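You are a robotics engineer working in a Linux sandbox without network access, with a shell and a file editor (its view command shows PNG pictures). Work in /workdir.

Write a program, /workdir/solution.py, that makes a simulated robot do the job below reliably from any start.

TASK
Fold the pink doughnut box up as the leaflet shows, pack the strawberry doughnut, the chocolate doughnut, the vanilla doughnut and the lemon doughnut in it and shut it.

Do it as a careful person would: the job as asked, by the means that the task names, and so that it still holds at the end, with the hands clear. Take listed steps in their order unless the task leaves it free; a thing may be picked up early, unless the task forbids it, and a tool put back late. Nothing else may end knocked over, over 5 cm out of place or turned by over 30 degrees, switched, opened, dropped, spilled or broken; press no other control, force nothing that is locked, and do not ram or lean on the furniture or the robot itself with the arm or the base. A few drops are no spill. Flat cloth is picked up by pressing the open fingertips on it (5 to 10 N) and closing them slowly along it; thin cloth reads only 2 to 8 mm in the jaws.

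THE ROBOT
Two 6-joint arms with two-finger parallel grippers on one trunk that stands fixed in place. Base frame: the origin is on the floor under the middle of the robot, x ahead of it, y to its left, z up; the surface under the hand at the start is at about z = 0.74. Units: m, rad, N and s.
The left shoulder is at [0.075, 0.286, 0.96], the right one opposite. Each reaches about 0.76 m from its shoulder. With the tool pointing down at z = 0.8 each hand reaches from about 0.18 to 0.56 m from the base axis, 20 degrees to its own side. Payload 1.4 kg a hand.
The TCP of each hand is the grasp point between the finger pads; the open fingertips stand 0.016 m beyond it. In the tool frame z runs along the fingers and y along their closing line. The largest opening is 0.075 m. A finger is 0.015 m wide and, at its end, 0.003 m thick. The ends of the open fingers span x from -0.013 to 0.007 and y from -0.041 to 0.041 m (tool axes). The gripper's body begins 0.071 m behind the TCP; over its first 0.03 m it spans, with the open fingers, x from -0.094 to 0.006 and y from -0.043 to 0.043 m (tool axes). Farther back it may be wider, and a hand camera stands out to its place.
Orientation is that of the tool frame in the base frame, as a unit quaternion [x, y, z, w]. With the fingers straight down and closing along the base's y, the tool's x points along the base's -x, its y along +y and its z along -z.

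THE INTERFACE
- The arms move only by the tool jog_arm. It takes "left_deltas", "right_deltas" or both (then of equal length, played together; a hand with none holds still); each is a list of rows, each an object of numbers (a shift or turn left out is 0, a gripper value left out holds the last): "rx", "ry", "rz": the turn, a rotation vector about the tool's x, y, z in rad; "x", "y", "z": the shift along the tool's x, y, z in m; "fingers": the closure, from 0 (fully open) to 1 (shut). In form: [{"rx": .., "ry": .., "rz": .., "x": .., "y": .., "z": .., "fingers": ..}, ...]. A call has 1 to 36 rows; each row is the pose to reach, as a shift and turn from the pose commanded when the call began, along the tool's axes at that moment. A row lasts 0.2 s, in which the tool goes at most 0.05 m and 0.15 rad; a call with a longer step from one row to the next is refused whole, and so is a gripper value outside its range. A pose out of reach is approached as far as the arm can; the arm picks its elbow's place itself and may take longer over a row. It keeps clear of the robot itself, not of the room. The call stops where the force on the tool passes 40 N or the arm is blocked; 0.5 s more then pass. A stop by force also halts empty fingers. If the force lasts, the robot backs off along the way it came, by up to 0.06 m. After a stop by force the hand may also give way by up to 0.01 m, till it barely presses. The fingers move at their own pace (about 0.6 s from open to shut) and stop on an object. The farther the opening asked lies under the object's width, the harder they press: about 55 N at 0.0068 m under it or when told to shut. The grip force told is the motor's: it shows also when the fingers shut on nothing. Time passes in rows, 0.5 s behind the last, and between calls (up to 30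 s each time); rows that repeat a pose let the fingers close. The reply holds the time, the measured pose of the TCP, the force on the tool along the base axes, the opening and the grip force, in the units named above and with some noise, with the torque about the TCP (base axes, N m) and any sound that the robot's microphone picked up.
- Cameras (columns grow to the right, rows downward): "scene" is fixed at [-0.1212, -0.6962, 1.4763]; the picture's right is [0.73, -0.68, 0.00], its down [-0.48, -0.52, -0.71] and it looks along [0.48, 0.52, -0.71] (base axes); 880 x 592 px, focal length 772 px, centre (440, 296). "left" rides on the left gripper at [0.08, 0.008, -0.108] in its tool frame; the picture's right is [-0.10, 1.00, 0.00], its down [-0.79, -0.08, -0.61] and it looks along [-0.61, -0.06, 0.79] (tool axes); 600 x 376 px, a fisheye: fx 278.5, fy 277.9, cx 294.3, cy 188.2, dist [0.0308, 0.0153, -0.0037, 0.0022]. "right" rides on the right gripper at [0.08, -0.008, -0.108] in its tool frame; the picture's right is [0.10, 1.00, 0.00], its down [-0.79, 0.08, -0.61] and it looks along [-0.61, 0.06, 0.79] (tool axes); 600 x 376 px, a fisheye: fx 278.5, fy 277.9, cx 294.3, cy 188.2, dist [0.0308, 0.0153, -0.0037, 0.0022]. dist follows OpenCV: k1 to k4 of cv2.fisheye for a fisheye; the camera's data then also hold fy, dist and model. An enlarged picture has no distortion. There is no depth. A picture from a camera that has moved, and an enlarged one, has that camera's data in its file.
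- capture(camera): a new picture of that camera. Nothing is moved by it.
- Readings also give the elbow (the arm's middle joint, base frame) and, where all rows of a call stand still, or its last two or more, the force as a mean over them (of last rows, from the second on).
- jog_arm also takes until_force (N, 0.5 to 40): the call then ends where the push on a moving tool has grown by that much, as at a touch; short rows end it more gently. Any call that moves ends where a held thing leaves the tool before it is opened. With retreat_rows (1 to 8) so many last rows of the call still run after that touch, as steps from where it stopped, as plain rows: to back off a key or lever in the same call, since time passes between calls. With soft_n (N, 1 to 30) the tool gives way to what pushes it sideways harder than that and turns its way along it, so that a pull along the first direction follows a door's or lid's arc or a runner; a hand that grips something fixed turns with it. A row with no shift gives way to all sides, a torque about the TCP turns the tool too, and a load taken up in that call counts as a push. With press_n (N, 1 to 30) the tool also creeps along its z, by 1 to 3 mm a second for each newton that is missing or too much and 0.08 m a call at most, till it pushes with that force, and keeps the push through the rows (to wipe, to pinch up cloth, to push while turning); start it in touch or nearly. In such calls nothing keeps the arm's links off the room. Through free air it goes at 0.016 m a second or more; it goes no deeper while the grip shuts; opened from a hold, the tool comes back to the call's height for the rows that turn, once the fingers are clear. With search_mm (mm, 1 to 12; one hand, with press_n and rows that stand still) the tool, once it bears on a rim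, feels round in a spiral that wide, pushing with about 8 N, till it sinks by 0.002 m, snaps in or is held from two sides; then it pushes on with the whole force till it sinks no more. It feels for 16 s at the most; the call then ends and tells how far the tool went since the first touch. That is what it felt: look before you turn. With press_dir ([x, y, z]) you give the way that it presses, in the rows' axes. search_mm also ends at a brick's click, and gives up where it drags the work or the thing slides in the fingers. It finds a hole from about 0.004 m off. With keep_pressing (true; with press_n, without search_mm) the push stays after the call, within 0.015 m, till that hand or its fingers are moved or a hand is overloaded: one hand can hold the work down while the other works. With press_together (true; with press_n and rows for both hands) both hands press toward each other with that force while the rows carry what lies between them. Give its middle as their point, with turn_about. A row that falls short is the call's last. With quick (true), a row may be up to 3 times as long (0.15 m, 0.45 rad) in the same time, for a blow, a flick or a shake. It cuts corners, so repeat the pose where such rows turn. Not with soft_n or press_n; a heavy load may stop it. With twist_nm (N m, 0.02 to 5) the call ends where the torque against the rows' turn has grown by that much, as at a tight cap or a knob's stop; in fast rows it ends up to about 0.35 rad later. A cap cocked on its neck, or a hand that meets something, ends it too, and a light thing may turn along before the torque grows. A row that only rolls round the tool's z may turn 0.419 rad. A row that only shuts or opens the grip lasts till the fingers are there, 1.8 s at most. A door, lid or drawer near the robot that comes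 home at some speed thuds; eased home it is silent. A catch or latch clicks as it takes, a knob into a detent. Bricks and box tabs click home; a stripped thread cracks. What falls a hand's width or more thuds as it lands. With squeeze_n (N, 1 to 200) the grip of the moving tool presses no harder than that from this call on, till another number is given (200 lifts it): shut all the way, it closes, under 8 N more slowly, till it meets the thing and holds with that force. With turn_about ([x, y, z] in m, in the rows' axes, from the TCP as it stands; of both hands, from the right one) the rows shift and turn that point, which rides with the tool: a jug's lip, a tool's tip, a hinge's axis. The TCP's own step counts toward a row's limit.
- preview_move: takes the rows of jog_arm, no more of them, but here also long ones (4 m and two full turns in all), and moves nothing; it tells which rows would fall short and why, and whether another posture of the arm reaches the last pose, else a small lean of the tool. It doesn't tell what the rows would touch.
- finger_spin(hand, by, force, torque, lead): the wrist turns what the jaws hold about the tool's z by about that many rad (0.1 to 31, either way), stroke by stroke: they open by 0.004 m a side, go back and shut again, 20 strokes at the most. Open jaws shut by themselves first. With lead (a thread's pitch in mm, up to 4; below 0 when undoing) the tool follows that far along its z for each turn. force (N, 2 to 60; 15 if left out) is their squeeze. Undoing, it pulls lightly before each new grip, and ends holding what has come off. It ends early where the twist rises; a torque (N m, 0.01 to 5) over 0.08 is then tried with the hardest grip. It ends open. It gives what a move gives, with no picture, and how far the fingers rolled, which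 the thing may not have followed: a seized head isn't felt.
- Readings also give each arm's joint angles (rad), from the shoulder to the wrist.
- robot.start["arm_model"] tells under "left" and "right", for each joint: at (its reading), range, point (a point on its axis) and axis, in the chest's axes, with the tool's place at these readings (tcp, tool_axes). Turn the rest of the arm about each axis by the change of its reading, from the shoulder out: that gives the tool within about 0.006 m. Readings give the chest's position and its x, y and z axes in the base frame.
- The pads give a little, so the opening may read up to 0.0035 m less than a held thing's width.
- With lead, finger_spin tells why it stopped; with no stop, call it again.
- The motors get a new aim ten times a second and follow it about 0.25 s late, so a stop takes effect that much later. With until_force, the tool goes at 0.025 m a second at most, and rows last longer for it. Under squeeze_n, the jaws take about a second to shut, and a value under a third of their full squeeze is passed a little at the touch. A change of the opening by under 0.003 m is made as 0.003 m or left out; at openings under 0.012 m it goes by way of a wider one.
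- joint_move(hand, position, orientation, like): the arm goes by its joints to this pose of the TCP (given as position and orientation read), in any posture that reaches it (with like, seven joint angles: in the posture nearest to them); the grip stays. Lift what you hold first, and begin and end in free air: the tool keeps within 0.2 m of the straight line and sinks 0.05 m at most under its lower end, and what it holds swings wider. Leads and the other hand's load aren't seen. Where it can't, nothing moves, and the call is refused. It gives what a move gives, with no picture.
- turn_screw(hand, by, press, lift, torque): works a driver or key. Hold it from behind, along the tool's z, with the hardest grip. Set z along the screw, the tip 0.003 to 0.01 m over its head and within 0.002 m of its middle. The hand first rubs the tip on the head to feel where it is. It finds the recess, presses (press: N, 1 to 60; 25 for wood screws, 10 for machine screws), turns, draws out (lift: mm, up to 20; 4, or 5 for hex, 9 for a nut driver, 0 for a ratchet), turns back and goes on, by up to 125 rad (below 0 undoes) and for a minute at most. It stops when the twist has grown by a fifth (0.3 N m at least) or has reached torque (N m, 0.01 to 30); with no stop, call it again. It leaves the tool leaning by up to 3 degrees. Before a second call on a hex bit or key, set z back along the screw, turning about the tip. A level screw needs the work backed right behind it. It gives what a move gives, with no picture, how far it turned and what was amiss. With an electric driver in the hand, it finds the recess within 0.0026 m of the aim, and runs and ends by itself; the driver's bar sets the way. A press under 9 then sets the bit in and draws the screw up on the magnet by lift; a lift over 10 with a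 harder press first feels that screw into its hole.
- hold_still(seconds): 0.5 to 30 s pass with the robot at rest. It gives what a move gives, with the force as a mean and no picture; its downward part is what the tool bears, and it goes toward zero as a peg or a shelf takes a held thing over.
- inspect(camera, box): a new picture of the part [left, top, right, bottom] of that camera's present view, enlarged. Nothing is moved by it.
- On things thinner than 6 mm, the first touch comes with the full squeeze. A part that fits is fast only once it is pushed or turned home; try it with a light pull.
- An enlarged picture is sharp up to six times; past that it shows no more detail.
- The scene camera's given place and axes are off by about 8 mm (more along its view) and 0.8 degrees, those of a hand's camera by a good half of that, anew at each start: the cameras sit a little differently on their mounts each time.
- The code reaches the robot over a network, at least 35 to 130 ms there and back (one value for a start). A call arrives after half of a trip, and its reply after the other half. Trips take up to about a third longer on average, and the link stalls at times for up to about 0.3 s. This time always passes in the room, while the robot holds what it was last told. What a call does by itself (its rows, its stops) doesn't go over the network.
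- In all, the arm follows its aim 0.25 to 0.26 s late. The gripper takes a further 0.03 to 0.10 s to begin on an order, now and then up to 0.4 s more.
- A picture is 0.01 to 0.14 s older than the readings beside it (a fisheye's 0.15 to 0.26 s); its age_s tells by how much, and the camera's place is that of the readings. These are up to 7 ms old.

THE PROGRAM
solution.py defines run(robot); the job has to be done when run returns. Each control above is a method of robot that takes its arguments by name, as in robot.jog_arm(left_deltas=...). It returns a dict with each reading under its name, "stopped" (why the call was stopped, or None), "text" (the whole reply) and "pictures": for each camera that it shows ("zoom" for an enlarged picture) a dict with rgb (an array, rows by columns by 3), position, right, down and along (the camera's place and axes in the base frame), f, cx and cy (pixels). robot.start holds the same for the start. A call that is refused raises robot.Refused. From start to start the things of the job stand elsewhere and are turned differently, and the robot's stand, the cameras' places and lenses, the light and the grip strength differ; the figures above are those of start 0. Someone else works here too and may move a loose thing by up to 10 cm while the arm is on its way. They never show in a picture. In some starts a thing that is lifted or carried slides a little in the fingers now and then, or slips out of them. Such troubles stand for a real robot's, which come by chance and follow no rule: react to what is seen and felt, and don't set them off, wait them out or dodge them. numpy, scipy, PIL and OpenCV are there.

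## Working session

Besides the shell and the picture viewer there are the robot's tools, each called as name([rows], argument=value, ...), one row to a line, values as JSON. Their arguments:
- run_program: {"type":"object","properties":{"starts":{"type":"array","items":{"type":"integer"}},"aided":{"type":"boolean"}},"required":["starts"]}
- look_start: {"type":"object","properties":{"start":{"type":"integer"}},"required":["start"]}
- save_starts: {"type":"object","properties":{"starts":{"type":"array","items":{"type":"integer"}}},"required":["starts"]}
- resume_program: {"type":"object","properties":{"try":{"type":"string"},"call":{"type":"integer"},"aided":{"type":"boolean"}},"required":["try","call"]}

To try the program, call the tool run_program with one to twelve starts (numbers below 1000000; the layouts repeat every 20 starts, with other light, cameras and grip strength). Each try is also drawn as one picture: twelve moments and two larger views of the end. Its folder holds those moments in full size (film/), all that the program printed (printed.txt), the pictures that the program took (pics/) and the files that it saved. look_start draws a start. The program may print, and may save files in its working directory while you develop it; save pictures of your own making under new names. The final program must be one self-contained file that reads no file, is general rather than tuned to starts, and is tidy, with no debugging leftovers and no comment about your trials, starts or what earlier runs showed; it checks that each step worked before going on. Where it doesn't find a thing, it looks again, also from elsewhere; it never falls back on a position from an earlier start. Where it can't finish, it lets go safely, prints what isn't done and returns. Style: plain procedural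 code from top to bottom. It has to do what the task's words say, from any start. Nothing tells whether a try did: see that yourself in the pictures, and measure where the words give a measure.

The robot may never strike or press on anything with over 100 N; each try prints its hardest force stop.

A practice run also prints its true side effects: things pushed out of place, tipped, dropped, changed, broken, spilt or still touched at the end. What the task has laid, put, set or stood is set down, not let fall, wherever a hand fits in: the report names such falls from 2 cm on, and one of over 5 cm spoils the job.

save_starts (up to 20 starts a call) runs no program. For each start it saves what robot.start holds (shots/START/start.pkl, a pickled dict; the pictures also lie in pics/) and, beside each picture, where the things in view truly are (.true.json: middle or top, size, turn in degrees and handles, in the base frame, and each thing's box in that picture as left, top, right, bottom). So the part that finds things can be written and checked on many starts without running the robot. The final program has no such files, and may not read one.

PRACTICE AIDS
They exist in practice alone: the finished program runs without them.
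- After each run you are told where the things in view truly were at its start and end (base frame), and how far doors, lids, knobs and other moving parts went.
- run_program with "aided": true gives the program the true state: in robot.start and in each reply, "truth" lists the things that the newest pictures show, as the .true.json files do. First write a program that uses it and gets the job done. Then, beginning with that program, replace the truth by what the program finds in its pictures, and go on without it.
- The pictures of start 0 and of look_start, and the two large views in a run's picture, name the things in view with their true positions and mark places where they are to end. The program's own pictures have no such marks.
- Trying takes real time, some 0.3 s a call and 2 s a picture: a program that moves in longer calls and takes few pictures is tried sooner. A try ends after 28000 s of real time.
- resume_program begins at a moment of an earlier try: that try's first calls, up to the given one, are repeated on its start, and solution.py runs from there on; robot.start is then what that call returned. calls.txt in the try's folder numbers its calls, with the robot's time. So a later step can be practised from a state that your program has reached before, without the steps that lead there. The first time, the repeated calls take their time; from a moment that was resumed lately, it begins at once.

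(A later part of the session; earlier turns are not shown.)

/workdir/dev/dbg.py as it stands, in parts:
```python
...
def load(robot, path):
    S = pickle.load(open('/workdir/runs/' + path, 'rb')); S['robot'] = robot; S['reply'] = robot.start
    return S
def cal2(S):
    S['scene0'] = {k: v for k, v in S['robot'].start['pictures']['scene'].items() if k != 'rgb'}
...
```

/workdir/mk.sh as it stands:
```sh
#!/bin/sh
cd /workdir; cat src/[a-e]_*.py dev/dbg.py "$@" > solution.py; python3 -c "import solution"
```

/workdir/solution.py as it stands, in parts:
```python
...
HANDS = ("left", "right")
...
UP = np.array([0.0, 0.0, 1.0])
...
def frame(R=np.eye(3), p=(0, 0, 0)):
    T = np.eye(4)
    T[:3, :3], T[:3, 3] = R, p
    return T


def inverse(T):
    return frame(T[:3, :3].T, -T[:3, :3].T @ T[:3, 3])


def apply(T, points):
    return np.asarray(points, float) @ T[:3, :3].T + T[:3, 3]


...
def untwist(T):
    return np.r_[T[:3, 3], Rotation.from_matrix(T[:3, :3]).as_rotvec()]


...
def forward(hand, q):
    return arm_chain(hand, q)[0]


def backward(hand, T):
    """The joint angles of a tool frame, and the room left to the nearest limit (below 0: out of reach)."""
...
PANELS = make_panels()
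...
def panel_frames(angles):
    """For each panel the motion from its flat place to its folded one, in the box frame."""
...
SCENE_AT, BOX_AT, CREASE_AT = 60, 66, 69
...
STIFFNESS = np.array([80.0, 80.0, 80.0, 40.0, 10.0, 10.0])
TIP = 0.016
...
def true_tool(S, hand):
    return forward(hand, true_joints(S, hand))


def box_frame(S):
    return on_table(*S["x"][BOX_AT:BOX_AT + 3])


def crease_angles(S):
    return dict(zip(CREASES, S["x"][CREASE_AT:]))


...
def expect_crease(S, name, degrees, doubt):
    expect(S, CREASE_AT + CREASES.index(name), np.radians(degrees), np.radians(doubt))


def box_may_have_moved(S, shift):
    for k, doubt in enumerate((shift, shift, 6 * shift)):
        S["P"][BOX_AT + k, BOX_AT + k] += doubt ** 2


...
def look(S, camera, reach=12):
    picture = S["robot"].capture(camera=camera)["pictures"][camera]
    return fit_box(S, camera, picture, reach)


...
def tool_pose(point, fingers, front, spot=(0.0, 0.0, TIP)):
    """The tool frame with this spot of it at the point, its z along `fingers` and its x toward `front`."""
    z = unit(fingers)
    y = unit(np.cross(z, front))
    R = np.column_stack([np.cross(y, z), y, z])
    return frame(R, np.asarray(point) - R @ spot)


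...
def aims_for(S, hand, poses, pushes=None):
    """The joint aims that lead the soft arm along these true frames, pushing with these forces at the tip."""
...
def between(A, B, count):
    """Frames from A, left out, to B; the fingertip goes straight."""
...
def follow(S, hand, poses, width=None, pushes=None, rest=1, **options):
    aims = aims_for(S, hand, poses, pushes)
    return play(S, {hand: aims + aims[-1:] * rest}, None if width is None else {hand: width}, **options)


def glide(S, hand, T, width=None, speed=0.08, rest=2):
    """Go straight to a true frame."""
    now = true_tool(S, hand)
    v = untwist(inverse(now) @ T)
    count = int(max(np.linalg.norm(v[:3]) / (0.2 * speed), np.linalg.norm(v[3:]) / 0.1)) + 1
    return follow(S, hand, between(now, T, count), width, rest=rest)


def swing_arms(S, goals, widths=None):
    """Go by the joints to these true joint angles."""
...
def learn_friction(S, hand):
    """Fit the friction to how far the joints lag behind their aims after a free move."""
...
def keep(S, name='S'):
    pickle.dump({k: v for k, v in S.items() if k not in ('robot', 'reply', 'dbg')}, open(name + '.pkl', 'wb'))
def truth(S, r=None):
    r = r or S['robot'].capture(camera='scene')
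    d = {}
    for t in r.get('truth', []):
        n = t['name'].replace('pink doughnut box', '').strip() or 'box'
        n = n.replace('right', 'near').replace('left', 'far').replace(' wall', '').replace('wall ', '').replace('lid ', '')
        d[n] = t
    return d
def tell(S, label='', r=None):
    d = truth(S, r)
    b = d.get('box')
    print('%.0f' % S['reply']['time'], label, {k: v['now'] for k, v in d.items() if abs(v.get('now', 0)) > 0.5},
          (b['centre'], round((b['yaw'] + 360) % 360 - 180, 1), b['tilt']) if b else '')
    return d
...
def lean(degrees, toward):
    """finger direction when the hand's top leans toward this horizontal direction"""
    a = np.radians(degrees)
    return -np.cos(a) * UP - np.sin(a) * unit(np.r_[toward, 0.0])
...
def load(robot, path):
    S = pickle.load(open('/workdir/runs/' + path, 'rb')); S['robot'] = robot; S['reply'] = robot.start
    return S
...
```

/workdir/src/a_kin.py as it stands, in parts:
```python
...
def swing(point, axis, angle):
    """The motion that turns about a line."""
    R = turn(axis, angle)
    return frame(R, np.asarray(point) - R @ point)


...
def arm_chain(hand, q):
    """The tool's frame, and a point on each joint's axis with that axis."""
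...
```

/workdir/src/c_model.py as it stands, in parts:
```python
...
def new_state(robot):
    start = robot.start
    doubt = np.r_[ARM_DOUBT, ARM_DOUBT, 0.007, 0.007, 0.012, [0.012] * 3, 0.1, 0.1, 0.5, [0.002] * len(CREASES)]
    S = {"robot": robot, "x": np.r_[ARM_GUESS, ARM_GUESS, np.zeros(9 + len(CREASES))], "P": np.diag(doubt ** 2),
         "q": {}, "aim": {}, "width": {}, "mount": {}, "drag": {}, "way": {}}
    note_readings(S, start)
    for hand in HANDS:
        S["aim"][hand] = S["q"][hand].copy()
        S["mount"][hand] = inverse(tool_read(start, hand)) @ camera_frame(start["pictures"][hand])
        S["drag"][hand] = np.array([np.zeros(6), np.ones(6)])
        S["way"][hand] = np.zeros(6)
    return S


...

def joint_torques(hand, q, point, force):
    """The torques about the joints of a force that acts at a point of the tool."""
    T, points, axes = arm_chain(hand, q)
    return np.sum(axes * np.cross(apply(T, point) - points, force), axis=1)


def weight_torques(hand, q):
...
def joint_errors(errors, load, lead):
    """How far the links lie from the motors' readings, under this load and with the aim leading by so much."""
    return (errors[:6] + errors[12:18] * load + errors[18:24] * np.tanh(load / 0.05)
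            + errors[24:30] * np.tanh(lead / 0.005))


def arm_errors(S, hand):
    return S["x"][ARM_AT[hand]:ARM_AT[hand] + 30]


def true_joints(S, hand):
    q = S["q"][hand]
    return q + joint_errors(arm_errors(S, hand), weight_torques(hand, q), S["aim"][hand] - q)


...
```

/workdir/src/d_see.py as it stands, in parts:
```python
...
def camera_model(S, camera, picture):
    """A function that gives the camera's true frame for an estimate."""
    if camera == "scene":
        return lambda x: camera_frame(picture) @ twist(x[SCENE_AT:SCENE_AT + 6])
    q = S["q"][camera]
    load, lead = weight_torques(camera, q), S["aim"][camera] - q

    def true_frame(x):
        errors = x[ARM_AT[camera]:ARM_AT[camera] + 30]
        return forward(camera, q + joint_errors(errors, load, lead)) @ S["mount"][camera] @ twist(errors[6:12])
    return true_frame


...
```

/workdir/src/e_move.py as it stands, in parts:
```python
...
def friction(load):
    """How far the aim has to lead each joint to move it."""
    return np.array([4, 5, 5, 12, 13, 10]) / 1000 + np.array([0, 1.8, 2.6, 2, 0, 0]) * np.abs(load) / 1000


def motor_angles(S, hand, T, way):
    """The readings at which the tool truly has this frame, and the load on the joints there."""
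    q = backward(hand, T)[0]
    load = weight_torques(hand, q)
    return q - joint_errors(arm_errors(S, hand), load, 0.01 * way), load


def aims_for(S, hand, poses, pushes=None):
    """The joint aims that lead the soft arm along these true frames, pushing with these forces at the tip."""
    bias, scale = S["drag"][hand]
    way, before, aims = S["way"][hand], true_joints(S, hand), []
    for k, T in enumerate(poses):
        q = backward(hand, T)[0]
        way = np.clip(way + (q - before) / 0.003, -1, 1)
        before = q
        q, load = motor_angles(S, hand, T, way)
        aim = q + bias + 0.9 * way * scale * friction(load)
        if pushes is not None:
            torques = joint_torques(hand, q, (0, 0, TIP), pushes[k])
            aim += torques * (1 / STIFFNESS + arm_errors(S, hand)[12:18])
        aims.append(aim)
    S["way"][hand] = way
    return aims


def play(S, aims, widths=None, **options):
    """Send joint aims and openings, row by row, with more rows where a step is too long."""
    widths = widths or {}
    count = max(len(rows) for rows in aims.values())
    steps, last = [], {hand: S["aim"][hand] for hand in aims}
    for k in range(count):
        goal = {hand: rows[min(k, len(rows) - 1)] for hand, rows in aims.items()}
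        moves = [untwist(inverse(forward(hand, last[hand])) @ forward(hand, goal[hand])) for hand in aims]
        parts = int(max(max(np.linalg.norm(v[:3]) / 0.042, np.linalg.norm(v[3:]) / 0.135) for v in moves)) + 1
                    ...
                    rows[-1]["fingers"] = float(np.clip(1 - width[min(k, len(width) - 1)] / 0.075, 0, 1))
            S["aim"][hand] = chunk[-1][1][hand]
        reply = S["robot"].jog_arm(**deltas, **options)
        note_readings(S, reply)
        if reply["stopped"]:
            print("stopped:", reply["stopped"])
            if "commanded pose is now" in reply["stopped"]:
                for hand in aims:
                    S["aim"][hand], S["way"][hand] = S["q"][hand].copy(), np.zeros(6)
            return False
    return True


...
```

View /workdir/start0/pics/000_scene.png

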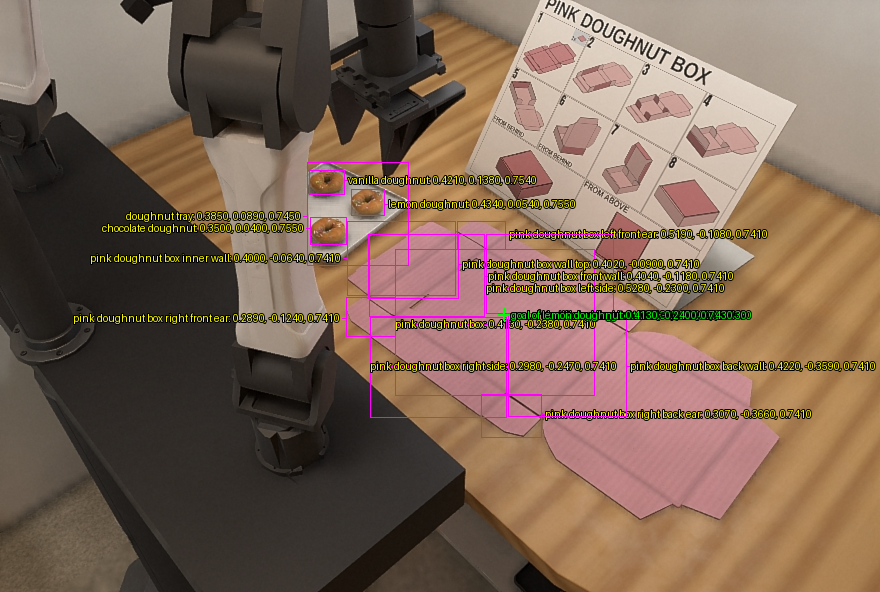

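```bash
cd /workdir; cat dev/exp14.py; ls pics runs runs/019_start2 start0/pics; cat start0/pics/000_scene.true.json 2>/dev/null | head -100; ls shots/0 shots/0/pics; cat shots/0/pics/*scene.true.json | python3 -m json.tool | tr -d ' \n' | head -c 5000
```

```text
R0 = 47.4
def edge(theta):
    t = np.radians(theta)
    return np.array([R0 * np.cos(t) + 1.5 * np.sin(t), 1.5 + R0 * np.sin(t) - 1.5 * np.cos(t)])
def pose(S, s, a, phi, w, z=3):
    f = lean(phi, (-s, 0)); y = np.cross(f, (0, -1, 0))
    return BP(S, (s * (91.5 - a), 0, z), f, (0, -1, 0), (0, -s * np.sign(y[0]) * w / 2000, TIP))
def chord(a, theta):
    d = edge(theta) - (-a, 3)
    return np.degrees(np.arctan2(d[1], d[0])), np.hypot(*d)
def run(robot):
    S = load(robot, '007_start2/S.pkl'); h = 'right'; s = -1; N = 28; IN = -s * box_frame(S)[:3, 0]
    N = 31
    def report(label):
        w = S['width'][h]; d = truth(S, S['reply']); a, b = sorted([tip(S, h, (0, k * w / 2, TIP))[::2] for k in (1, -1)], key=lambda p: -p[0])
        print(label, 'w %.1f' % (w * 1000), S['reply'][h + '_gripper_force'], a, b, S['reply'][h + '_wrist_force'], d['near side']['now'], d['box']['centre'][:2])
        return d['near side']['now']
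    def land(a, phi, w):
        T = pose(S, s, a, phi, w)
        glide(S, h, frame(p=(0, 0, 0.012)) @ T, w / 1000)
        follow(S, h, between(true_tool(S, h), T, 2) + [T] * 2, pushes=[np.zeros(3)] * 2 + [-4 * UP, -10 * UP]); report('down')
    glide(S, h, frame(p=(0, 0, 0.06)) @ pose(S, s, 14, -2.5, 70), 0.070); look(S, h); tell(S)
    land(14, -2.5, 70)
    a = 6
    follow(S, h, [pose(S, s, 14, -2.5, 61)] * 3 + [pose(S, s, a, -3, 53)] * 4, np.array([61, 61, 61, 57, 54, 51, 51]) / 1000, pushes=[-10 * UP, -20 * UP] + [-N * UP] * 3 + [-N * UP + 7 * IN] * 2); report('shut')
    last = 0
    for th in (12, 24, 32, 38):
        follow(S, h, [pose(S, s, a, *chord(a, t)) for t in np.linspace(last, th, 4)[1:]], pushes=[-N * UP + 7 * IN] * 3); last = th; report(th)
    phi, w = chord(a, th)
    follow(S, h, [pose(S, s, a, *chord(a, t)) for t in (32, 26, 20)], pushes=[-N * UP + 7 * IN, -N * UP + 4 * IN, -20 * UP]); report('back')
    phi, w = chord(a, 20)
    follow(S, h, [pose(S, s, a, phi, w)] * 2 + [pose(S, s, a, phi, 66, 10)] * 2, 0.066, pushes=[-8 * UP] + [0 * UP] * 3); rest = report('open')
    if rest < 8: return
    keep(S)
    land(24, -2.5, 74)
    a = 24; last = rest; rows = []
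    w0 = chord(a, rest)[1]
    follow(S, h, [pose(S, s, a, -2.5, w0)] * 3, (w0 - 2) / 1000, pushes=[-20 * UP + 4 * IN] * 3); report('shut')
    for k, phi in enumerate((8, 16, 24, 32)):
        w = w0 - 3 - 3.5 * (k + 1)
        follow(S, h, [pose(S, s, a - 2 * k, p, w + 2) for p in (phi - 4, phi)], w / 1000, pushes=[-20 * UP + 4 * IN] * 2); report(phi)
    follow(S, h, [pose(S, s, 16, phi, w)] * 2 + [pose(S, s, 16, phi - 8, 70, 10)] * 2, 0.070, pushes=[-8 * UP] + [0 * UP] * 3); rest = report('open')
    land(12, -2.5, 66); keep(S, 'S2')
    for w, phi in ((46, 0), (38, 5), (30, 8), (20, 6), (10, 2), (0, 0)):
        follow(S, h, [pose(S, s, 12 if w > 25 else 6 if w > 5 else 2, phi, w)] * 3, w / 1000, pushes=[-14 * UP] * 3); report((w, phi))
    snap(S, (s * 0.09, 0, 0.02), 0.08)
    follow(S, h, [pose(S, s, 1.5, p, 3) for p in (5, 10, 15, 20, 20)], pushes=[-6 * UP] * 5); report('over')
    follow(S, h, [pose(S, s, 1.5, 10, 3, 12)] * 3, 0.04); report('open'); tell(S, '', robot.hold_still(seconds=8)); keep(S, 'S3')
pics:
a.png
all.png
b.png
c.png
rect_a.png
rect_b.png

runs:
002_start0
003_start0
004_start2
005_start2
006_start0
007_start2
008_start2
009_start2
010_start2
011_start2
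012_start2
013_start2
014_start2
015_start2
016_start2
017_start2
018_start2
019_start2

runs/019_start2:
S.pkl
S2.pkl
S3.pkl
calls.txt
film
film.png
pics
printed.txt
solution.py

start0/pics:
000_left.json
000_left.png
000_right.json
000_right.png
000_scene.json
000_scene.png
shots/0:
pics
start.pkl

shots/0/pics:
000_left.json
000_left.png
000_left.true.json
000_right.json
000_right.png
000_right.true.json
000_scene.json
000_scene.png
000_scene.true.json
{"time_s":0.0,"things":[{"name":"pinkdoughnutbox","centre":[0.413,-0.238,0.741],"size":[0.183,0.193,0.003],"yaw":-176.0,"tilt":0,"foot_top_z":[0.74,0.743],"box":[395,249,594,395]},{"name":"strawberrydoughnut","centre":[0.336,0.124,0.755],"size":[0.052,0.052,0.022],"yaw":-171.0,"tilt":2,"foot_top_z":[0.742,0.767]},{"name":"pinkdoughnutboxinside","top":[0.413,-0.24,0.743],"size":[0.156,0.156],"yaw":-176.0},{"name":"chocolatedoughnut","centre":[0.35,0.04,0.755],"size":[0.054,0.05,0.022],"yaw":-101.0,"tilt":2,"foot_top_z":[0.743,0.766],"box":[310,217,346,244]},{"name":"vanilladoughnut","centre":[0.421,0.138,0.754],"size":[0.055,0.05,0.021],"yaw":-31.0,"tilt":1,"foot_top_z":[0.743,0.766],"box":[309,170,344,194]},{"name":"lemondoughnut","centre":[0.434,0.054,0.755],"size":[0.052,0.052,0.022],"yaw":39.0,"tilt":2,"foot_top_z":[0.742,0.767],"box":[351,189,384,215]},{"name":"pinkdoughnutboxrightfrontear","centre":[0.289,-0.124,0.741],"handles":[[0.291,-0.101,0.741]],"moves":"turns","axis":[1.0,0.07,0.0],"pivot":[0.29,-0.154,0.741],"now":-0.0,"shut_open":[90.0,0.0],"box":[346,297,395,336]},{"name":"pinkdoughnutboxrightside","centre":[0.298,-0.247,0.741],"moves":"turns","axis":[-0.07,1.0,0.0],"pivot":[0.322,-0.245,0.741],"now":0.0,"shut_open":[90.0,0.0],"box":[370,317,506,417]},{"name":"pinkdoughnutboxfrontwall","centre":[0.404,-0.118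,0.741],"moves":"turns","axis":[1.0,0.07,0.0],"pivot":[0.406,-0.142,0.741],"now":-0.0,"shut_open":[90.0,0.0],"box":[369,234,484,316]},{"name":"pinkdoughnutboxwalltop","centre":[0.402,-0.09,0.741],"moves":"turns","axis":[1.0,0.07,0.0],"pivot":[0.402,-0.094,0.741],"now":0.0,"shut_open":[90.0,0.0],"box":[368,234,458,298]},{"name":"doughnuttray","centre":[0.385,0.089,0.745],"size":[0.18,0.18,0.011],"yaw":-81.0,"tilt":0,"foot_top_z":[0.74,0.751],"box":[307,162,408,265]},{"name":"pinkdoughnutboxinnerwall","centre":[0.4,-0.064,0.741],"handles":[[0.399,-0.048,0.741]],"moves":"turns","axis":[1.0,0.07,0.0],"pivot":[0.402,-0.087,0.741],"now":0.0,"shut_open":[90.0,0.0],"box":[347,221,455,295]},{"name":"pinkdoughnutboxleftfrontear","centre":[0.519,-0.108,0.741],"handles":[[0.508,-0.086,0.741]],"moves":"turns","axis":[1.0,0.07,0.0],"pivot":[0.522,-0.137,0.741],"now":-0.0,"shut_open":[90.0,0.0],"box":[457,221,505,249]},{"name":"pinkdoughnutboxrightbackear","centre":[0.307,-0.366,0.741],"handles":[[0.312,-0.387,0.741]],"moves":"turns","axis":[-1.0,-0.07,0.0],"pivot":[0.304,-0.34,0.741],"now":0.0,"shut_open":[90.0,0.0],"box":[481,394,541,437]},{"name":"pinkdoughnutboxleftside","centre":[0.528,-0.23,0.741],"moves":"turns","axis":[0.07,-1.0,0.0],"pivot":[0.504,-0.232,0.741],"now":0.0,"shut_open":[90.0,0.0],"box":[486,234,613,313]},{"name":"pinkdoughnutboxbackwall","centre":[0.422,-0.359,0.741],"moves":"turns","axis":[-1.0,-0.07,0.0],"pivot":[0.42,-0.334,0.741],"now":0.0,"shut_open":[90.0,0.0],"box":[508,313,626,416]}]}
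```

```bash
cd /workdir
cat > dev/pinch.py <<'E'
LENGTH = {'side': 47.4, 'wing': 39.3, 'flap': 39.2, 'inner': 44.9}
def hinge_frame(S, name, along=0.0):
    """x out from the crease, z up, origin on the parent's underside"""
    p = PANELS[name]; F = box_frame(S) @ panel_frames(crease_angles(S))[p['parent']]
    y = np.cross(UP, p['way'])
    return F @ frame(np.column_stack([p['way'], y, UP]), p['point'] * (1, 1, 0) + along * y)
def chord(R, a, theta):
    t = np.radians(theta)
    d = np.array([R * np.cos(t) + 1.5 * np.sin(t) + a, R * np.sin(t) - 1.5 * np.cos(t) - 1.5])
    return np.degrees(np.arctan2(d[1], d[0])), np.hypot(*d)
def ppose(H, side, a, phi, w, z=3):
    f = lean(phi, (-1, 0)); y = np.cross(f, (0, side, 0))
    return H @ tool_pose(np.array((-a, 0, z)) / 1000, f, (0, side, 0), (0, -np.sign(y[0]) * w / 2000, TIP))
def report(S, h, H, name, label):
    w = S['width'][h]; d = truth(S, S['reply']); T = inverse(H) @ true_tool(S, h)
    a, b = sorted([1000 * apply(T, (0, k * w / 2, TIP))[::2] for k in (1, -1)], key=lambda p: p[0])
    ang = d[name]['now'] if name in d else -99
    print(label, 'w %.1f' % (w * 1000), S['reply'][h + '_gripper_force'], a, b, S['reply'][h + '_wrist_force'], ang, d['box']['centre'][:2] if 'box' in d else '')
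    return ang
def land(S, h, H, side, a, phi, w, z=3):
    T = ppose(H, side, a, phi, w, z)
    glide(S, h, frame(p=(0, 0, 0.012)) @ T, w / 1000)
    follow(S, h, between(true_tool(S, h), T, 2) + [T], pushes=[np.zeros(3)] * 2 + [-5 * UP])
def steps(ws, start):
    out = []
    for w in ws:
        if start - w > 2.0: start = min(w, start - 3.05)
        out.append(start)
    return np.array(out)
def bite(S, h, name, side, stops, N=28, push=5, a0=17, a1=4, top=60, rate=5, along=0.0):
    R = LENGTH[name.split()[-1]]
    H = hinge_frame(S, name, along); w0 = min(75, R + a0 + 10.5)
    swing_arms(S, {h: backward(h, frame(p=(0, 0, 0.07)) @ ppose(H, side, a0 + 3.5, -2.5, w0))[0]}, {h: w0 / 1000}); learn_friction(S, h)
    box_may_have_moved(S, 0.003); look(S, h)
    H = hinge_frame(S, name, along); IN = -H[:3, 0]
    land(S, h, H, side, a0 + 3.5, -2.5, w0); report(S, h, H, name, 'down')
    w1 = w0 - 6; w2 = R + a0
    follow(S, h, [ppose(H, side, a0 + 0.5, -2.5, w1)] * 2 + [ppose(H, side, a0, -2.5, w2 + 2)] * 3, np.array([w1, w1, w1, w2, w2]) / 1000,
           pushes=[-6 * UP, -15 * UP, -N * UP] + [-N * UP + push * IN] * 2, rest=0); report(S, h, H, name, 'shut')
    last = 0; w = w2
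    for th in stops:
        ths = np.arange(last + rate, th + 0.1, rate); As = a0 + (a1 - a0) * ths / top
        cs = [chord(R, a, t) for a, t in zip(As, ths)]
        ws = steps([c[1] - 1 for c in cs], w); w = ws[-1]
        follow(S, h, [ppose(H, side, a, *c) for a, c in zip(As, cs)], ws / 1000, pushes=[-N * UP + push * IN] * len(cs), rest=0); last = th
        report(S, h, H, name, th)
    T = ppose(H, side, As[-1], *cs[-1])
    follow(S, h, [T, T, frame(p=0.008 * UP - 0.004 * IN) @ T, frame(p=0.03 * UP - 0.02 * IN) @ T, frame(p=0.06 * UP - 0.02 * IN) @ T], pushes=[-12 * UP] + [0 * UP] * 4)
    rest = tell(S, 'rest')[name]['now']
    expect_crease(S, name, rest, 3)
    return rest
E
cat > dev/exp15.py <<'E'
def run(robot):
    S = load(robot, '007_start2/S.pkl'); h = 'right'
    bite(S, h, 'near side', 1, (10, 20, 40, 60))
    bite(S, h, 'near wing', 1, (30, 60))
    bite(S, h, 'far wing', -1, (60,), rate=10)
    keep(S)
E
./mk.sh dev/pinch.py dev/exp15.py; python3 - <<'E'
import sys; sys.path.insert(0,'/workdir')
from solution import *
S=pickle.load(open('/workdir/runs/007_start2/S.pkl','rb'))
for name in ('near side','far side','near wing','far wing','flap'):
    H=hinge_frame(S,name)
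    for side in (1,-1):
        print(name,side,[round(backward('right',ppose(H,side,10,phi,60))[1],2) for phi in (0,30,55)], ppose(H,side,10,0,60)[:3,0])
E
```

```text
near side 1 [np.float64(0.99), np.float64(0.28), np.float64(-0.62)] [-0.1 -1.   0. ]
near side -1 [np.float64(-0.02), np.float64(0.15), np.float64(-0.29)] [0.1 1.  0. ]
far side 1 [np.float64(0.19), np.float64(0.17), np.float64(0.23)] [0.1 1.  0. ]
far side -1 [np.float64(-0.08), np.float64(0.95), np.float64(0.87)] [-0.1 -1.   0. ]
near wing 1 [np.float64(0.46), np.float64(0.4), np.float64(-0.21)] [-0.1 -1.   0. ]
near wing -1 [np.float64(0.73), np.float64(0.38), np.float64(-0.25)] [ 0.1  1.  -0. ]
far wing 1 [np.float64(0.56), np.float64(0.69), np.float64(0.65)] [ 0.1  1.  -0. ]
far wing -1 [np.float64(0.47), np.float64(0.46), np.float64(0.47)] [-0.1 -1.   0. ]
flap 1 [np.float64(-0.63), np.float64(-0.86), np.float64(-1.09)] [ 1.  -0.1  0. ]
flap -1 [np.float64(0.72), np.float64(0.94), np.float64(0.57)] [-1.   0.1  0. ]
```

```bash
cd /workdir; python3 - <<'E'
import sys; sys.path.insert(0,'/workdir')
from solution import *
S=pickle.load(open('/workdir/runs/007_start2/S.pkl','rb'))
for x,y in ((.44,-.14),(.35,-.14),(.35,-.3),(.32,-.2)):
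  S['x'][BOX_AT:BOX_AT+3]=(x,y,0)
  for name in ('near side','far side'):
    H=hinge_frame(S,name)
    for h in HANDS:
      for side in (1,-1):
        print(x,y,name,h,side,np.array([backward(h,ppose(H,side,10,phi,60))[1]*10 for phi in (0,20,30,40,50,60)]))
E
```

```text
0.44 -0.14 near side left 1 [ -5.   -3.6  -8.1 -15.7 -23.7 -31.7]
0.44 -0.14 near side left -1 [ -5.6 -17.8 -25.  -32.8 -41.  -49.4]
0.44 -0.14 near side right 1 [10.   5.3  2.8  0.1 -3.2 -6.9]
0.44 -0.14 near side right -1 [ 0.7  1.6  2.1  1.  -1.6 -4.8]
0.44 -0.14 far side left 1 [-42.6 -24.8 -17.1 -10.3  -4.6   0.1]
0.44 -0.14 far side left -1 [-25.7  -8.   -2.3  -2.1  -1.6  -0.8]
0.44 -0.14 far side right 1 [2.5 2.3 2.3 2.4 2.6 3. ]
0.44 -0.14 far side right -1 [-0.6  9.   9.   8.8  8.5  7.2]
0.35 -0.14 near side left 1 [ -6.7  -5.1  -4.2  -3.1  -6.8 -13.7]
0.35 -0.14 near side left -1 [  3.1  -5.6 -11.  -17.2 -24.  -31.3]
0.35 -0.14 near side right 1 [ 7.   7.5  5.4  3.3  1.  -1.3]
0.35 -0.14 near side right -1 [-1.   0.6  1.3  1.9  1.8 -0.3]
0.35 -0.14 far side left 1 [-25.  -10.8  -4.8   0.4   4.8   6.3]
0.35 -0.14 far side left -1 [-8.2 -3.6 -3.6 -3.5 -3.1 -2.3]
0.35 -0.14 far side right 1 [2.  1.7 1.6 1.7 1.9 2.3]
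0.35 -0.14 far side right -1 [ 7.  10.   9.9  8.3  7.   5.7]
0.35 -0.3 near side left 1 [-13.2 -21.9 -27.4 -33.6 -40.6 -48.3]
0.35 -0.3 near side left -1 [-36.2 -44.9 -50.5 -56.8 -64.  -72. ]
0.35 -0.3 near side right 1 [3.3 6.5 6.1 4.1 2.1 0.1]
0.35 -0.3 near side right -1 [3.3 6.5 6.1 4.1 2.1 0.1]
0.35 -0.3 far side left 1 [-64.5 -50.2 -44.1 -38.7 -34.  -29.8]
0.35 -0.3 far side left -1 [-41.4 -27.1 -21.1 -15.8 -11.2  -7.3]
0.35 -0.3 far side right 1 [5.9 6.  6.  5.2 3.8 1. ]
0.35 -0.3 far side right -1 [5.9 6.  6.  5.2 3.8 1. ]
0.32 -0.2 near side left 1 [ -7.8  -6.3  -5.4  -7.  -13.3 -20.1]
0.32 -0.2 near side left -1 [ -8.2 -15.7 -20.6 -26.3 -32.8 -40. ]
0.32 -0.2 near side right 1 [4.2 7.3 6.5 4.6 2.5 0.5]
0.32 -0.2 near side right -1 [1.2 2.4 2.8 3.2 2.9 1. ]
0.32 -0.2 far side left 1 [-33.4 -20.4 -14.9 -10.2  -6.1  -2.7]
0.32 -0.2 far side left -1 [-14.2  -4.7  -4.8  -4.8  -4.5  -3.7]
0.32 -0.2 far side right 1 [ 3.3  3.1  3.1  3.1  2.8 -0.2]
0.32 -0.2 far side right -1 [8.5 8.9 7.2 5.6 4.3 2.9]
```

```bash
cd /workdir; cat > dev/exp15.py <<'E'
def run(robot):
    S = load(robot, '007_start2/S.pkl'); h = 'right'
    bite(S, h, 'far side', -1, (10, 20, 40, 60))
    bite(S, h, 'far wing', -1, (60,), rate=10)
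    bite(S, h, 'near wing', 1, (25, 50))
    keep(S)
E
./mk.sh dev/pinch.py dev/exp15.py
```

```text
(no output)
```

resume_program(try="007_start2", call=19, aided=true)

```text
start 2: the program ran to its end; ended at 73 s after 28 calls; force stops 2, the hardest at 46 N; side effects: doughnut box lid is still touched; picture: runs/020_start2/film.png
truly, at the start (base frame, m): pink doughnut box middle [0.439, -0.141, 0.741], turned 176.0 degrees; strawberry doughnut middle [0.399, 0.247, 0.755], turned 175.0 degrees; pink doughnut box inside top [0.439, -0.143, 0.743], turned 176.0 degrees; chocolate doughnut middle [0.392, 0.162, 0.755], turned -114.0 degrees; vanilla doughnut middle [0.484, 0.241, 0.754], turned -44.0 degrees; lemon doughnut middle [0.477, 0.156, 0.755], turned 25.0 degrees; pink doughnut box right side middle [0.324, -0.133, 0.741], turned to 0.0 degrees (shut 90.0, open 0.0); doughnut tray middle [0.438, 0.201, 0.745], turned -94.0 degrees; pink doughnut box right front ear middle [0.333, -0.01, 0.741], turned to -0.0 degrees (shut 90.0, open 0.0); pink doughnut box right back ear middle [0.315, -0.252, 0.741], turned to 0.0 degrees (shut 90.0, open 0.0); pink doughnut box inner wall middle [0.452, 0.034, 0.741], turned to 0.0 degrees (shut 90.0, open 0.0); pink doughnut box front wall middle [0.448, -0.021, 0.741], turned to -0.0 degrees (shut 90.0, open 0.0); pink doughnut box wall top middle [0.45, 0.007, 0.741], turned to 0.0 degrees (shut 90.0, open 0.0); pink doughnut box back wall middle [0.43, -0.261, 0.741], turned to 0.0 degrees (shut 90.0, open 0.0); pink doughnut box left side middle [0.555, -0.149, 0.741], turned to 0.0 degrees (shut 90.0, open 0.0); pink doughnut box right lid wing middle [0.316, -0.372, 0.741],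 turned to 0.0 degrees (shut 90.0, open 0.0)
truly, at the end (base frame, m): pink doughnut box middle [0.447, -0.144, 0.742], turned 173.0 degrees; strawberry doughnut middle [0.399, 0.247, 0.755], turned 175.0 degrees; pink doughnut box inside top [0.446, -0.146, 0.743], turned 173.0 degrees; chocolate doughnut middle [0.392, 0.162, 0.755], turned -114.0 degrees; vanilla doughnut middle [0.484, 0.241, 0.754], turned -44.0 degrees; lemon doughnut middle [0.477, 0.156, 0.755], turned 25.0 degrees; pink doughnut box right lid wing middle [0.311, -0.368, 0.742], turned to 0.0 degrees (shut 90.0, open 0.0); pink doughnut box lid middle [0.416, -0.378, 0.741], turned to 0.0 degrees (shut 90.0, open 0.0); pink doughnut box right back ear middle [0.317, -0.248, 0.742], turned to 0.0 degrees (shut 90.0, open 0.0); pink doughnut box back wall middle [0.431, -0.264, 0.741], turned to -0.0 degrees (shut 90.0, open 0.0); pink doughnut box lid flap middle [0.402, -0.488, 0.742], turned to 0.4 degrees (shut 90.0, open 0.0); pink doughnut box left lid wing middle [0.521, -0.395, 0.742], turned to 0.1 degrees (shut 90.0, open 0.0); pink doughnut box right side middle [0.332, -0.129, 0.742], turned to 0.0 degrees (shut 90.0, open 0.0); pink doughnut box left back ear middle [0.546, -0.278, 0.742], turned to 0.2 degrees (shut 90.0, open 0.0); pink doughnut box left side middle [0.561, -0.159, 0.742], turned to 0.2 degrees (shut 90.0, open 0.0); doughnut tray middle [0.438, 0.201, 0.745], turned -94.0 degrees
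truly, parts that move: pink doughnut box right side turns from 90 (shut) to 0 (open) degrees: 0 at the start, 0 to 0 on the way, 0 at the end; pink doughnut box right front ear turns from 90 (shut) to 0 (open) degrees: -0 at the start, -0 to -0 on the way, -0 at the end; pink doughnut box right back ear turns from 90 (shut) to 0 (open) degrees: 0 at the start, 0 to 0 on the way, 0 at the end; pink doughnut box inner wall turns from 90 (shut) to 0 (open) degrees: 0 at the start, 0 to 0 on the way, -0 at the end; pink doughnut box front wall turns from 90 (shut) to 0 (open) degrees: -0 at the start, -0 to -0 on the way, 0 at the end; pink doughnut box wall top turns from 90 (shut) to 0 (open) degrees: 0 at the start, 0 to 0 on the way, -0 at the end; pink doughnut box back wall turns from 90 (shut) to 0 (open) degrees: 0 at the start, -0.1 to 0.1 on the way, -0 at the end; pink doughnut box left side turns from 90 (shut) to 0 (open) degrees: 0 at the start, 0 to 8.7 on the way, 0.2 at the end
down w 75.0 0.1 [-22.9   1. ] [52.1 -1.1] [-1.3, -1.2, 3.9] 0.0 [0.439, -0.141]
shut w 67.2 12.4 [-26.5  -4. ] [40.5 -8.2] [4.7, -0.3, 28.1] 0.0 [0.44, -0.141]
10 w 66.3 24.3 [-27.2  -6. ] [39.1 -3.8] [7.6, -1.4, 30.0] 8.7 [0.44, -0.141]
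20 w 57.8 0.0 [-25.2  -8.1] [31.7  1.9] [4.8, -0.1, 30.1] 0.2 [0.437, -0.141]
40 w 53.4 0.2 [-26.7  -8.7] [20.5 16.3] [-2.9, -2.5, 35.6] 0.2 [0.437, -0.141]
stopped: stopped in row 1 (right hand): the arm was blocked (hand on something outside); the commanded pose is now the measured one
60 w 54.5 0.0 [-19.7   0.9] [27. 29.] [-1.8, -0.6, 5.2] 0.2 [0.437, -0.141]
48 rest {} ([0.446, -0.14, 0.742], -5.0, 0)
down w 66.8 0.0 [-25.2   3.6] [41.4 -1.3] [2.9, 1.6, 7.9] 0.0 [0.446, -0.14]
shut w 56.4 0.0 [-25.1  -6.4] [ 31.1 -10.8] [8.9, 1.2, 27.6] 0.0 [0.446, -0.139]
stopped: stopped in row 3 (right hand): the force on the tool passed its limit at 40 N (the readings are from after the stop); the commanded pose is now the measured one
60 w 46.6 0.0 [-13.4   1.3] [33.1  4.5] [-3.2, 0.5, 2.1] 0.0 [0.444, -0.139]
stopped: stopped in row 5 (right hand): the force on the tool passed its limit at 46 N (the readings are from after the stop); the commanded pose is now the measured one
60 rest {} ([0.46, -0.144, 0.742], -4.0, 0)
down w 66.5 0.1 [15.9 31. ] [80.7 46.2] [1.3, -1.4, -0.1] 0.0 [0.454, -0.142]
shut w 56.6 0.0 [34.5 16.8] [89.1 31.5] [-2.6, -0.3, 1.5] 0.0 [0.454, -0.142]
25 w 50.5 0.1 [-1.3  4.6] [44.1 26.7] [-2.1, 0.1, 1.9] 0.0 [0.454, -0.142]
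50 w 40.8 0.1 [-7.1  4.2] [21.1 33.4] [2.3, 1.7, 12.0] 0.0 [0.453, -0.142]
73 rest {} ([0.447, -0.144, 0.742], -7.0, 0)
```

```bash
cd /workdir; grep -h "stopped" runs/*/printed.txt | cut -c1-170 | sort | uniq -c; sed -n 20,34p runs/020_start2/calls.txt | cut -c1-260; grep -B2 -A1 blocked runs/01*/printed.txt | cut -c1-220
```

```text
      1 ['stopped', 'text', '1.67 times; it has an f, cx and cy of its own', 'pictures'] ['zoom']
      2 ['stopped', 'text', 'right hand would fall short', 'pictures'] []
      1 ['stopped', 'text', 'taken', 'pictures'] ['right']
      2 ['stopped', 'text', 'time', 'left_position', 'left_orientation', 'left_wrist_force', 'left_mean force', 'left_torque', 'left_grip_width', 'left_gripper_force', 'left_join
      6 ['stopped', 'text', 'time', 'left_position', 'left_orientation', 'left_wrist_force', 'left_torque', 'left_grip_width', 'left_gripper_force', 'left_joint angles', 'left_el
      1 dict_keys(['stopped', 'text', '16.00 times; it has an f, cx and cy of its own', 'truth', 'pictures'])
      1 stopped: stopped in row 1 (right hand): the arm was blocked (hand on something outside); the commanded pose is now the measured one
      1 stopped: stopped in row 2 (left hand): the arm was blocked (hand on something outside); the commanded pose is now the measured one
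      1 stopped: stopped in row 2 (right hand): the force on the tool passed its limit at 120 N (the readings are from after the stop); the commanded pose is now the measured one
      1 stopped: stopped in row 3 (right hand): the force on the tool passed its limit at 40 N (the readings are from after the stop); the commanded pose is now the measured one
      1 stopped: stopped in row 4 (right hand): the arm was blocked; the commanded pose is now the measured one
      1 stopped: stopped in row 5 (right hand): the force on the tool passed its limit at 46 N (the readings are from after the stop); the commanded pose is now the measured one
      1 stopped: stopped in row 6 (right hand): the force on the tool passed its limit at 49 N (the readings are from after the stop); the commanded pose is now the measured one
20 35.4 s jog_arm
21 35.6 s capture
22 37.5 s jog_arm
23 39.0 s jog_arm
24 40.8 s jog_arm
25 41.9 s jog_arm
26 43.4 s jog_arm
27 44.8 s jog_arm
28 45.5 s jog_arm
29 47.8 s jog_arm
30 47.9 s capture
31 51.5 s jog_arm
32 51.7 s capture
33 53.6 s jog_arm
34 55.0 s jog_arm
runs/016_start2/printed.txt-(-88, 34) [-121.4  -20.2   34.5] [-3.7, -1.1, 0.6] [ -9.8  23.6 -24.5  12.4  13.4  18.2] 10.9 [0.428, -0.139]
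runs/016_start2/printed.txt-(-112, 34) [-143.7  -19.6   34.1] [3.6, 1.4, -1.3] [  5.1 -13.2   7.4  -9.4   8.8  -4. ] 10.9 [0.428, -0.139]
runs/016_start2/printed.txt:stopped: stopped in row 4 (right hand): the arm was blocked; the commanded pose is now the measured one
runs/016_start2/printed.txt-(-76, 34) [-146.4  -23.3   38.9] [3.0, 1.0, -1.9] [0. 0. 0. 0. 0. 0.] 10.9 [0.428, -0.139]
runs/016_start2/printed.txt:stopped: stopped in row 2 (left hand): the arm was blocked (hand on something outside); the commanded pose is now the measured one
runs/016_start2/printed.txt-(-66, 30) [-145.9  -21.7   41.2] [1.3, -0.1, 0.2] [0. 0. 0. 0. 0. 0.] 10.9 [0.429, -0.139]
```

```bash
cd /workdir; python3 - <<'E'
import sys; sys.path.insert(0,'/workdir')
from solution import *
S=pickle.load(open('/workdir/runs/007_start2/S.pkl','rb'))
np.set_printoptions(precision=3)
h='right'
for name,side,phi,N,P in (('far side',-1,0,28,5),('far side',-1,15,28,5),('far side',-1,32,28,5),('far side',-1,38,28,5),('near side',1,34,31,7),('near side',1,0,31,7),('far side',-1,38,20,5)):
    H=hinge_frame(S,name); T=ppose(H,side,10,phi,56)
    a0=aims_for(S,h,[T],[0*UP])[0]; a=aims_for(S,h,[T],[-N*UP-P*H[:3,0]])[0]
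    d=untwist(inverse(forward(h,a0))@forward(h,a))
    print(name,phi,a-a0,np.linalg.norm(d[:3]),np.linalg.norm(d[3:]), (a-a0)*STIFFNESS)
E
```

```text
far side 0 [ 0.012  0.177  0.101  0.016  0.135 -0.02 ] 0.13103026921124528 0.3243095387317267 [ 0.934 14.151  8.093  0.643  1.345 -0.201]
far side 15 [ 0.012  0.191  0.119  0.06   0.189 -0.053] 0.16130534125507165 0.4178581184187365 [ 0.933 15.298  9.533  2.405  1.893 -0.533]
far side 32 [ 0.012  0.188  0.128  0.101  0.235 -0.086] 0.1798627769429343 0.4757222346017327 [ 0.933 15.066 10.271  4.05   2.346 -0.863]
far side 38 [ 0.012  0.187  0.129  0.113  0.242 -0.096] 0.18320546759363918 0.4855664246629034 [ 0.933 14.961 10.322  4.525  2.425 -0.962]
near side 34 [-0.016  0.106  0.004 -0.165 -0.128  0.11 ] 0.06745322376856698 0.17398631309917095 [-1.314  8.509  0.293 -6.596 -1.282  1.102]
near side 0 [-0.016  0.104  0.029 -0.066 -0.003  0.037] 0.04085776261117469 0.06974185392766799 [-1.298  8.336  2.332 -2.64  -0.034  0.373]
far side 38 [ 0.012  0.137  0.098  0.088  0.18  -0.074] 0.13832445090726625 0.36283070094854325 [ 0.933 10.943  7.868  3.516  1.796 -0.74 ]
```

```bash
cd /workdir; python3 - <<'E'
import re
p='src/c_model.py'; s=open(p).read()
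s=s.replace('''def joint_torques(hand, q, point, force):
    """The torques about the joints of a force that acts at a point of the tool."""
    T, points, axes = arm_chain(hand, q)
    return np.sum(axes * np.cross(apply(T, point) - points, force), axis=1)
''','''def push_torques(hand, q, push):
    """The torques about the joints of a push: a force at the fingertips' middle, and maybe a torque."""
    T, points, axes = arm_chain(hand, q)
    torque = push[3:] if len(push) > 3 else 0.0
    return np.sum(axes * (np.cross(apply(T, (0, 0, TIP)) - points, push[:3]) + torque), axis=1)
''')
s=s.replace('''def true_joints(S, hand):
    q = S["q"][hand]
    return q + joint_errors(arm_errors(S, hand), weight_torques(hand, q), S["aim"][hand] - q)
''','''def load_and_lead(S, hand):
    """The torques on the joints, and how far the aims lead beyond what the hand's push takes."""
    q = S["q"][hand]
    torques = push_torques(hand, q, S["push"][hand])
    return weight_torques(hand, q) - torques, S["aim"][hand] - q - torques / STIFFNESS


def true_joints(S, hand):
    return S["q"][hand] + joint_errors(arm_errors(S, hand), *load_and_lead(S, hand))
''')
s=s.replace('''"drag": {}, "way": {}}''','''"drag": {}, "way": {}, "push": {}}''')
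s=s.replace('''        S["way"][hand] = np.zeros(6)
''','''        S["way"][hand], S["push"][hand] = np.zeros(6), np.zeros(3)
''')
open(p,'w').write(s)
p='src/d_see.py'; s=open(p).read()
s=s.replace('''    load, lead = weight_torques(camera, q), S["aim"][camera] - q
''','''    load, lead = load_and_lead(S, camera)
''')
open(p,'w').write(s)
p='src/e_move.py'; s=open(p).read()
a=s.index('def motor_angles'); b=s.index('def play')
s=s[:a]+'''def aims_for(S, hand, poses, pushes=None):
    """The joint aims that lead the soft arm along these true frames, with these pushes."""
    bias, scale = S["drag"][hand]
    way, before, aims = S["way"][hand], true_joints(S, hand), []
    for k, T in enumerate(poses):
        q = backward(hand, T)[0]
        way = np.clip(way + (q - before) / 0.003, -1, 1)
        before = q
        S["push"][hand] = np.zeros(3) if pushes is None else pushes[k]
        torques = push_torques(hand, q, S["push"][hand])
        load = weight_torques(hand, q) - torques
        aims.append(q - joint_errors(arm_errors(S, hand), load, 0.01 * way) + bias
                    + 0.9 * way * scale * friction(load) + torques / STIFFNESS)
    S["way"][hand] = way
    return aims


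'''+s[b:]
s=s.replace('''                    S["aim"][hand], S["way"][hand] = S["q"][hand].copy(), np.zeros(6)
''','''                    S["aim"][hand], S["way"][hand], S["push"][hand] = S["q"][hand].copy(), np.zeros(6), np.zeros(3)
''')
open(p,'w').write(s)
p='dev/dbg.py'; s=open(p).read()
s=s.replace("S['reply'] = robot.start\n    return S","S['reply'] = robot.start\n    S.setdefault('push', {h: np.zeros(3) for h in HANDS})\n    return S")
open(p,'w').write(s)
E
cat > dev/pinch.py <<'E'
LENGTH = {'side': 47.4, 'wing': 39.3, 'flap': 39.2, 'inner': 44.9}
def hinge_frame(S, name, along=0.0):
    """x out from the crease, z up, origin on the parent's underside"""
    p = PANELS[name]; F = box_frame(S) @ panel_frames(crease_angles(S))[p['parent']]
    y = np.cross(UP, p['way'])
    return F @ frame(np.column_stack([p['way'], y, UP]), p['point'] * (1, 1, 0) + along * y)
def chord(R, a, theta, h=0.0):
    t = np.radians(theta)
    d = np.array([R * np.cos(t) + 1.5 * np.sin(t) + a, R * np.sin(t) - 1.5 * np.cos(t) - 1.5]); n = np.hypot(*d)
    return np.degrees(np.arctan2(d[1], d[0]) - np.arcsin(h / n)), np.sqrt(n * n - h * h)
def ppose(H, side, a, phi, w, z=3):
    f = lean(phi, (-1, 0)); y = np.cross(f, (0, side, 0))
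    return H @ tool_pose(np.array((-a, 0, z)) / 1000, f, (0, side, 0), (0, -np.sign(y[0]) * w / 2000, TIP))
def ppush(H, N, P, phi, w, share=1.0, lift=0.0):
    """N down (this share of it at the inner tip), P inward, and the torque that lifts the outer tip"""
    arm = (2 * share - 1) * w / 2000
    moment = arm * (N * np.cos(np.radians(phi)) - P * np.sin(np.radians(phi))) + lift
    return np.r_[-N * UP - P * H[:3, 0], -moment * H[:3, 1]]
def report(S, h, H, name, label):
    w = S['width'][h]; d = truth(S, S['reply']); T = inverse(H) @ true_tool(S, h)
    a, b = sorted([1000 * apply(T, (0, k * w / 2, TIP))[::2] for k in (1, -1)], key=lambda p: p[0])
    ang = d[name]['now'] if name in d else -99
    print(label, 'w %.1f' % (w * 1000), S['reply'][h + '_gripper_force'], a, b, S['reply'][h + '_wrist_force'], ang, d['box']['centre'][:2] if 'box' in d else '')
    return ang
def land(S, h, H, side, a, phi, w, z=3):
    T = ppose(H, side, a, phi, w, z)
    glide(S, h, frame(p=(0, 0, 0.012)) @ T, w / 1000)
    follow(S, h, between(true_tool(S, h), T, 2) + [T], pushes=[np.zeros(3)] * 2 + [-5 * UP])
def steps(ws, start):
    out = []
    for w in ws:
        if start - w > 1.5: start = min(w, start - 3.05)
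        out.append(start)
    return np.array(out)
def above(S, h, name, side, along=0.0):
    H = hinge_frame(S, name, along)
    swing_arms(S, {h: backward(h, frame(p=(0, 0, 0.07)) @ ppose(H, side, 14, 0, 70))[0]}, {h: 0.07}); learn_friction(S, h)
    box_may_have_moved(S, 0.003); look(S, h)
def bite(S, h, name, side, th0, stops, N=22, P=6, rate=7, along=0.0):
    R = LENGTH[name.split()[-1]]; H = hinge_frame(S, name, along); IN = -H[:3, 0]
    flat = th0 < 4
    out = R * np.cos(np.radians(th0)) + 1.5 * np.sin(np.radians(th0))
    a0 = 4 if flat else min(20, 75 - out - 11)
    phi0 = -3.2 if flat else -1.5
    hh = 0 if flat else (R * np.sin(np.radians(th0)) - 3 - np.tan(np.radians(phi0)) * (out + a0))
    w0 = out + a0 + 12
    land(S, h, H, side, a0 + 7, -2.7 if flat else phi0, w0); report(S, h, H, name, 'down')
    w1 = w0 - 7; w2 = out + a0 - 1
    follow(S, h, [ppose(H, side, a0 + 4, phi0, w1)] * 3 + [ppose(H, side, a0, phi0, w2 + 1)] * 3, np.array([w1, w1, w1, w1, w2, w2]) / 1000,
           pushes=[ppush(H, n, p, 0, w1, .7 if flat else 1) for n, p in ((5, 0), (12, 0), (N, 0), (N, P), (N, P), (N, P))], rest=0); report(S, h, H, name, 'shut')
    last = th0; w = w2
    for th in stops:
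        ths = np.linspace(last, th, int(np.ceil((th - last) / rate)) + 1)[1:]; As = a0 - (0 if flat else 0.1) * (ths - th0)
        cs = [chord(R, a, t, hh) for a, t in zip(As, ths)]
        ws = steps([c[1] - 1 for c in cs], w) if not flat else np.full(len(cs), w); w = ws[-1]
        follow(S, h, [ppose(H, side, a, *c) for a, c in zip(As, cs)], ws / 1000, pushes=[ppush(H, N, P, *c, lift=0.2) for c in cs], rest=0); last = th
        report(S, h, H, name, th)
    T = ppose(H, side, As[-1], *cs[-1])
    follow(S, h, [T, T, frame(p=0.008 * UP - 0.004 * IN) @ T, frame(p=0.03 * UP - 0.02 * IN) @ T, frame(p=0.06 * UP - 0.02 * IN) @ T], pushes=[-10 * UP] + [0 * UP] * 4)
    rest = tell(S, 'rest')[name]['now']
    expect_crease(S, name, rest, 3)
    return rest
def clamp(S, h, name, side, th0, over, along=0.0):
    R = LENGTH[name.split()[-1]]; H = hinge_frame(S, name, along)
    out = R * np.cos(np.radians(th0)) + 1.5 * np.sin(np.radians(th0)); w0 = out + 8 + 9
    glide(S, h, frame(p=(0, 0, 0.055)) @ ppose(H, side, 8, -3, w0), w0 / 1000)
    land(S, h, H, side, 8, -3, w0); report(S, h, H, name, 'down')
    ws = np.linspace(out + 6, 1, 8)
    for part in (ws[:3], ws[3:6], ws[6:]):
        follow(S, h, [ppose(H, side, 2, -3 if w > 10 else 0, max(w, 3)) for w in part], part / 1000, pushes=[ppush(H, 14 if w > 10 else 6, 0, 0, w) for w in part]); report(S, h, H, name, 'clamp')
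    T = ppose(H, side, 1.5, 0, 3)
    turned = lambda d: H @ swing((0, 0, 0.0015), (0, -1, 0), np.radians(d)) @ inverse(H) @ T
    for top in over:
        ds = np.linspace(0, top, 5)[1:]
        follow(S, h, [turned(d) for d in ds], pushes=[ppush(H, 4, 0, 0, 0, lift=0.2)] * 4); report(S, h, H, name, 'over %d' % top)
        follow(S, h, [turned(d) for d in (top - 7, top - 14, top - 20)]); report(S, h, H, name, 'back')
E
cat > dev/exp15.py <<'E'
def run(robot):
    S = load(robot, '007_start2/S.pkl'); h = 'right'; name = 'near side'; th = 0
    for k in range(4):
        above(S, h, name, 1)
        th = bite(S, h, name, 1, th, (36,) if th < 4 else (th + 20, th + 45) if th < 25 else (th + 20, 75))
        if th > 47: break
    keep(S)
    if th > 47:
        above(S, h, name, 1); clamp(S, h, name, 1, th, (20,))
        follow(S, h, [true_tool(S, h)] * 3, 0.02); tell(S, 'open'); keep(S, 'S2')
E
./mk.sh dev/pinch.py dev/exp15.py
```

```text
(no output)
```

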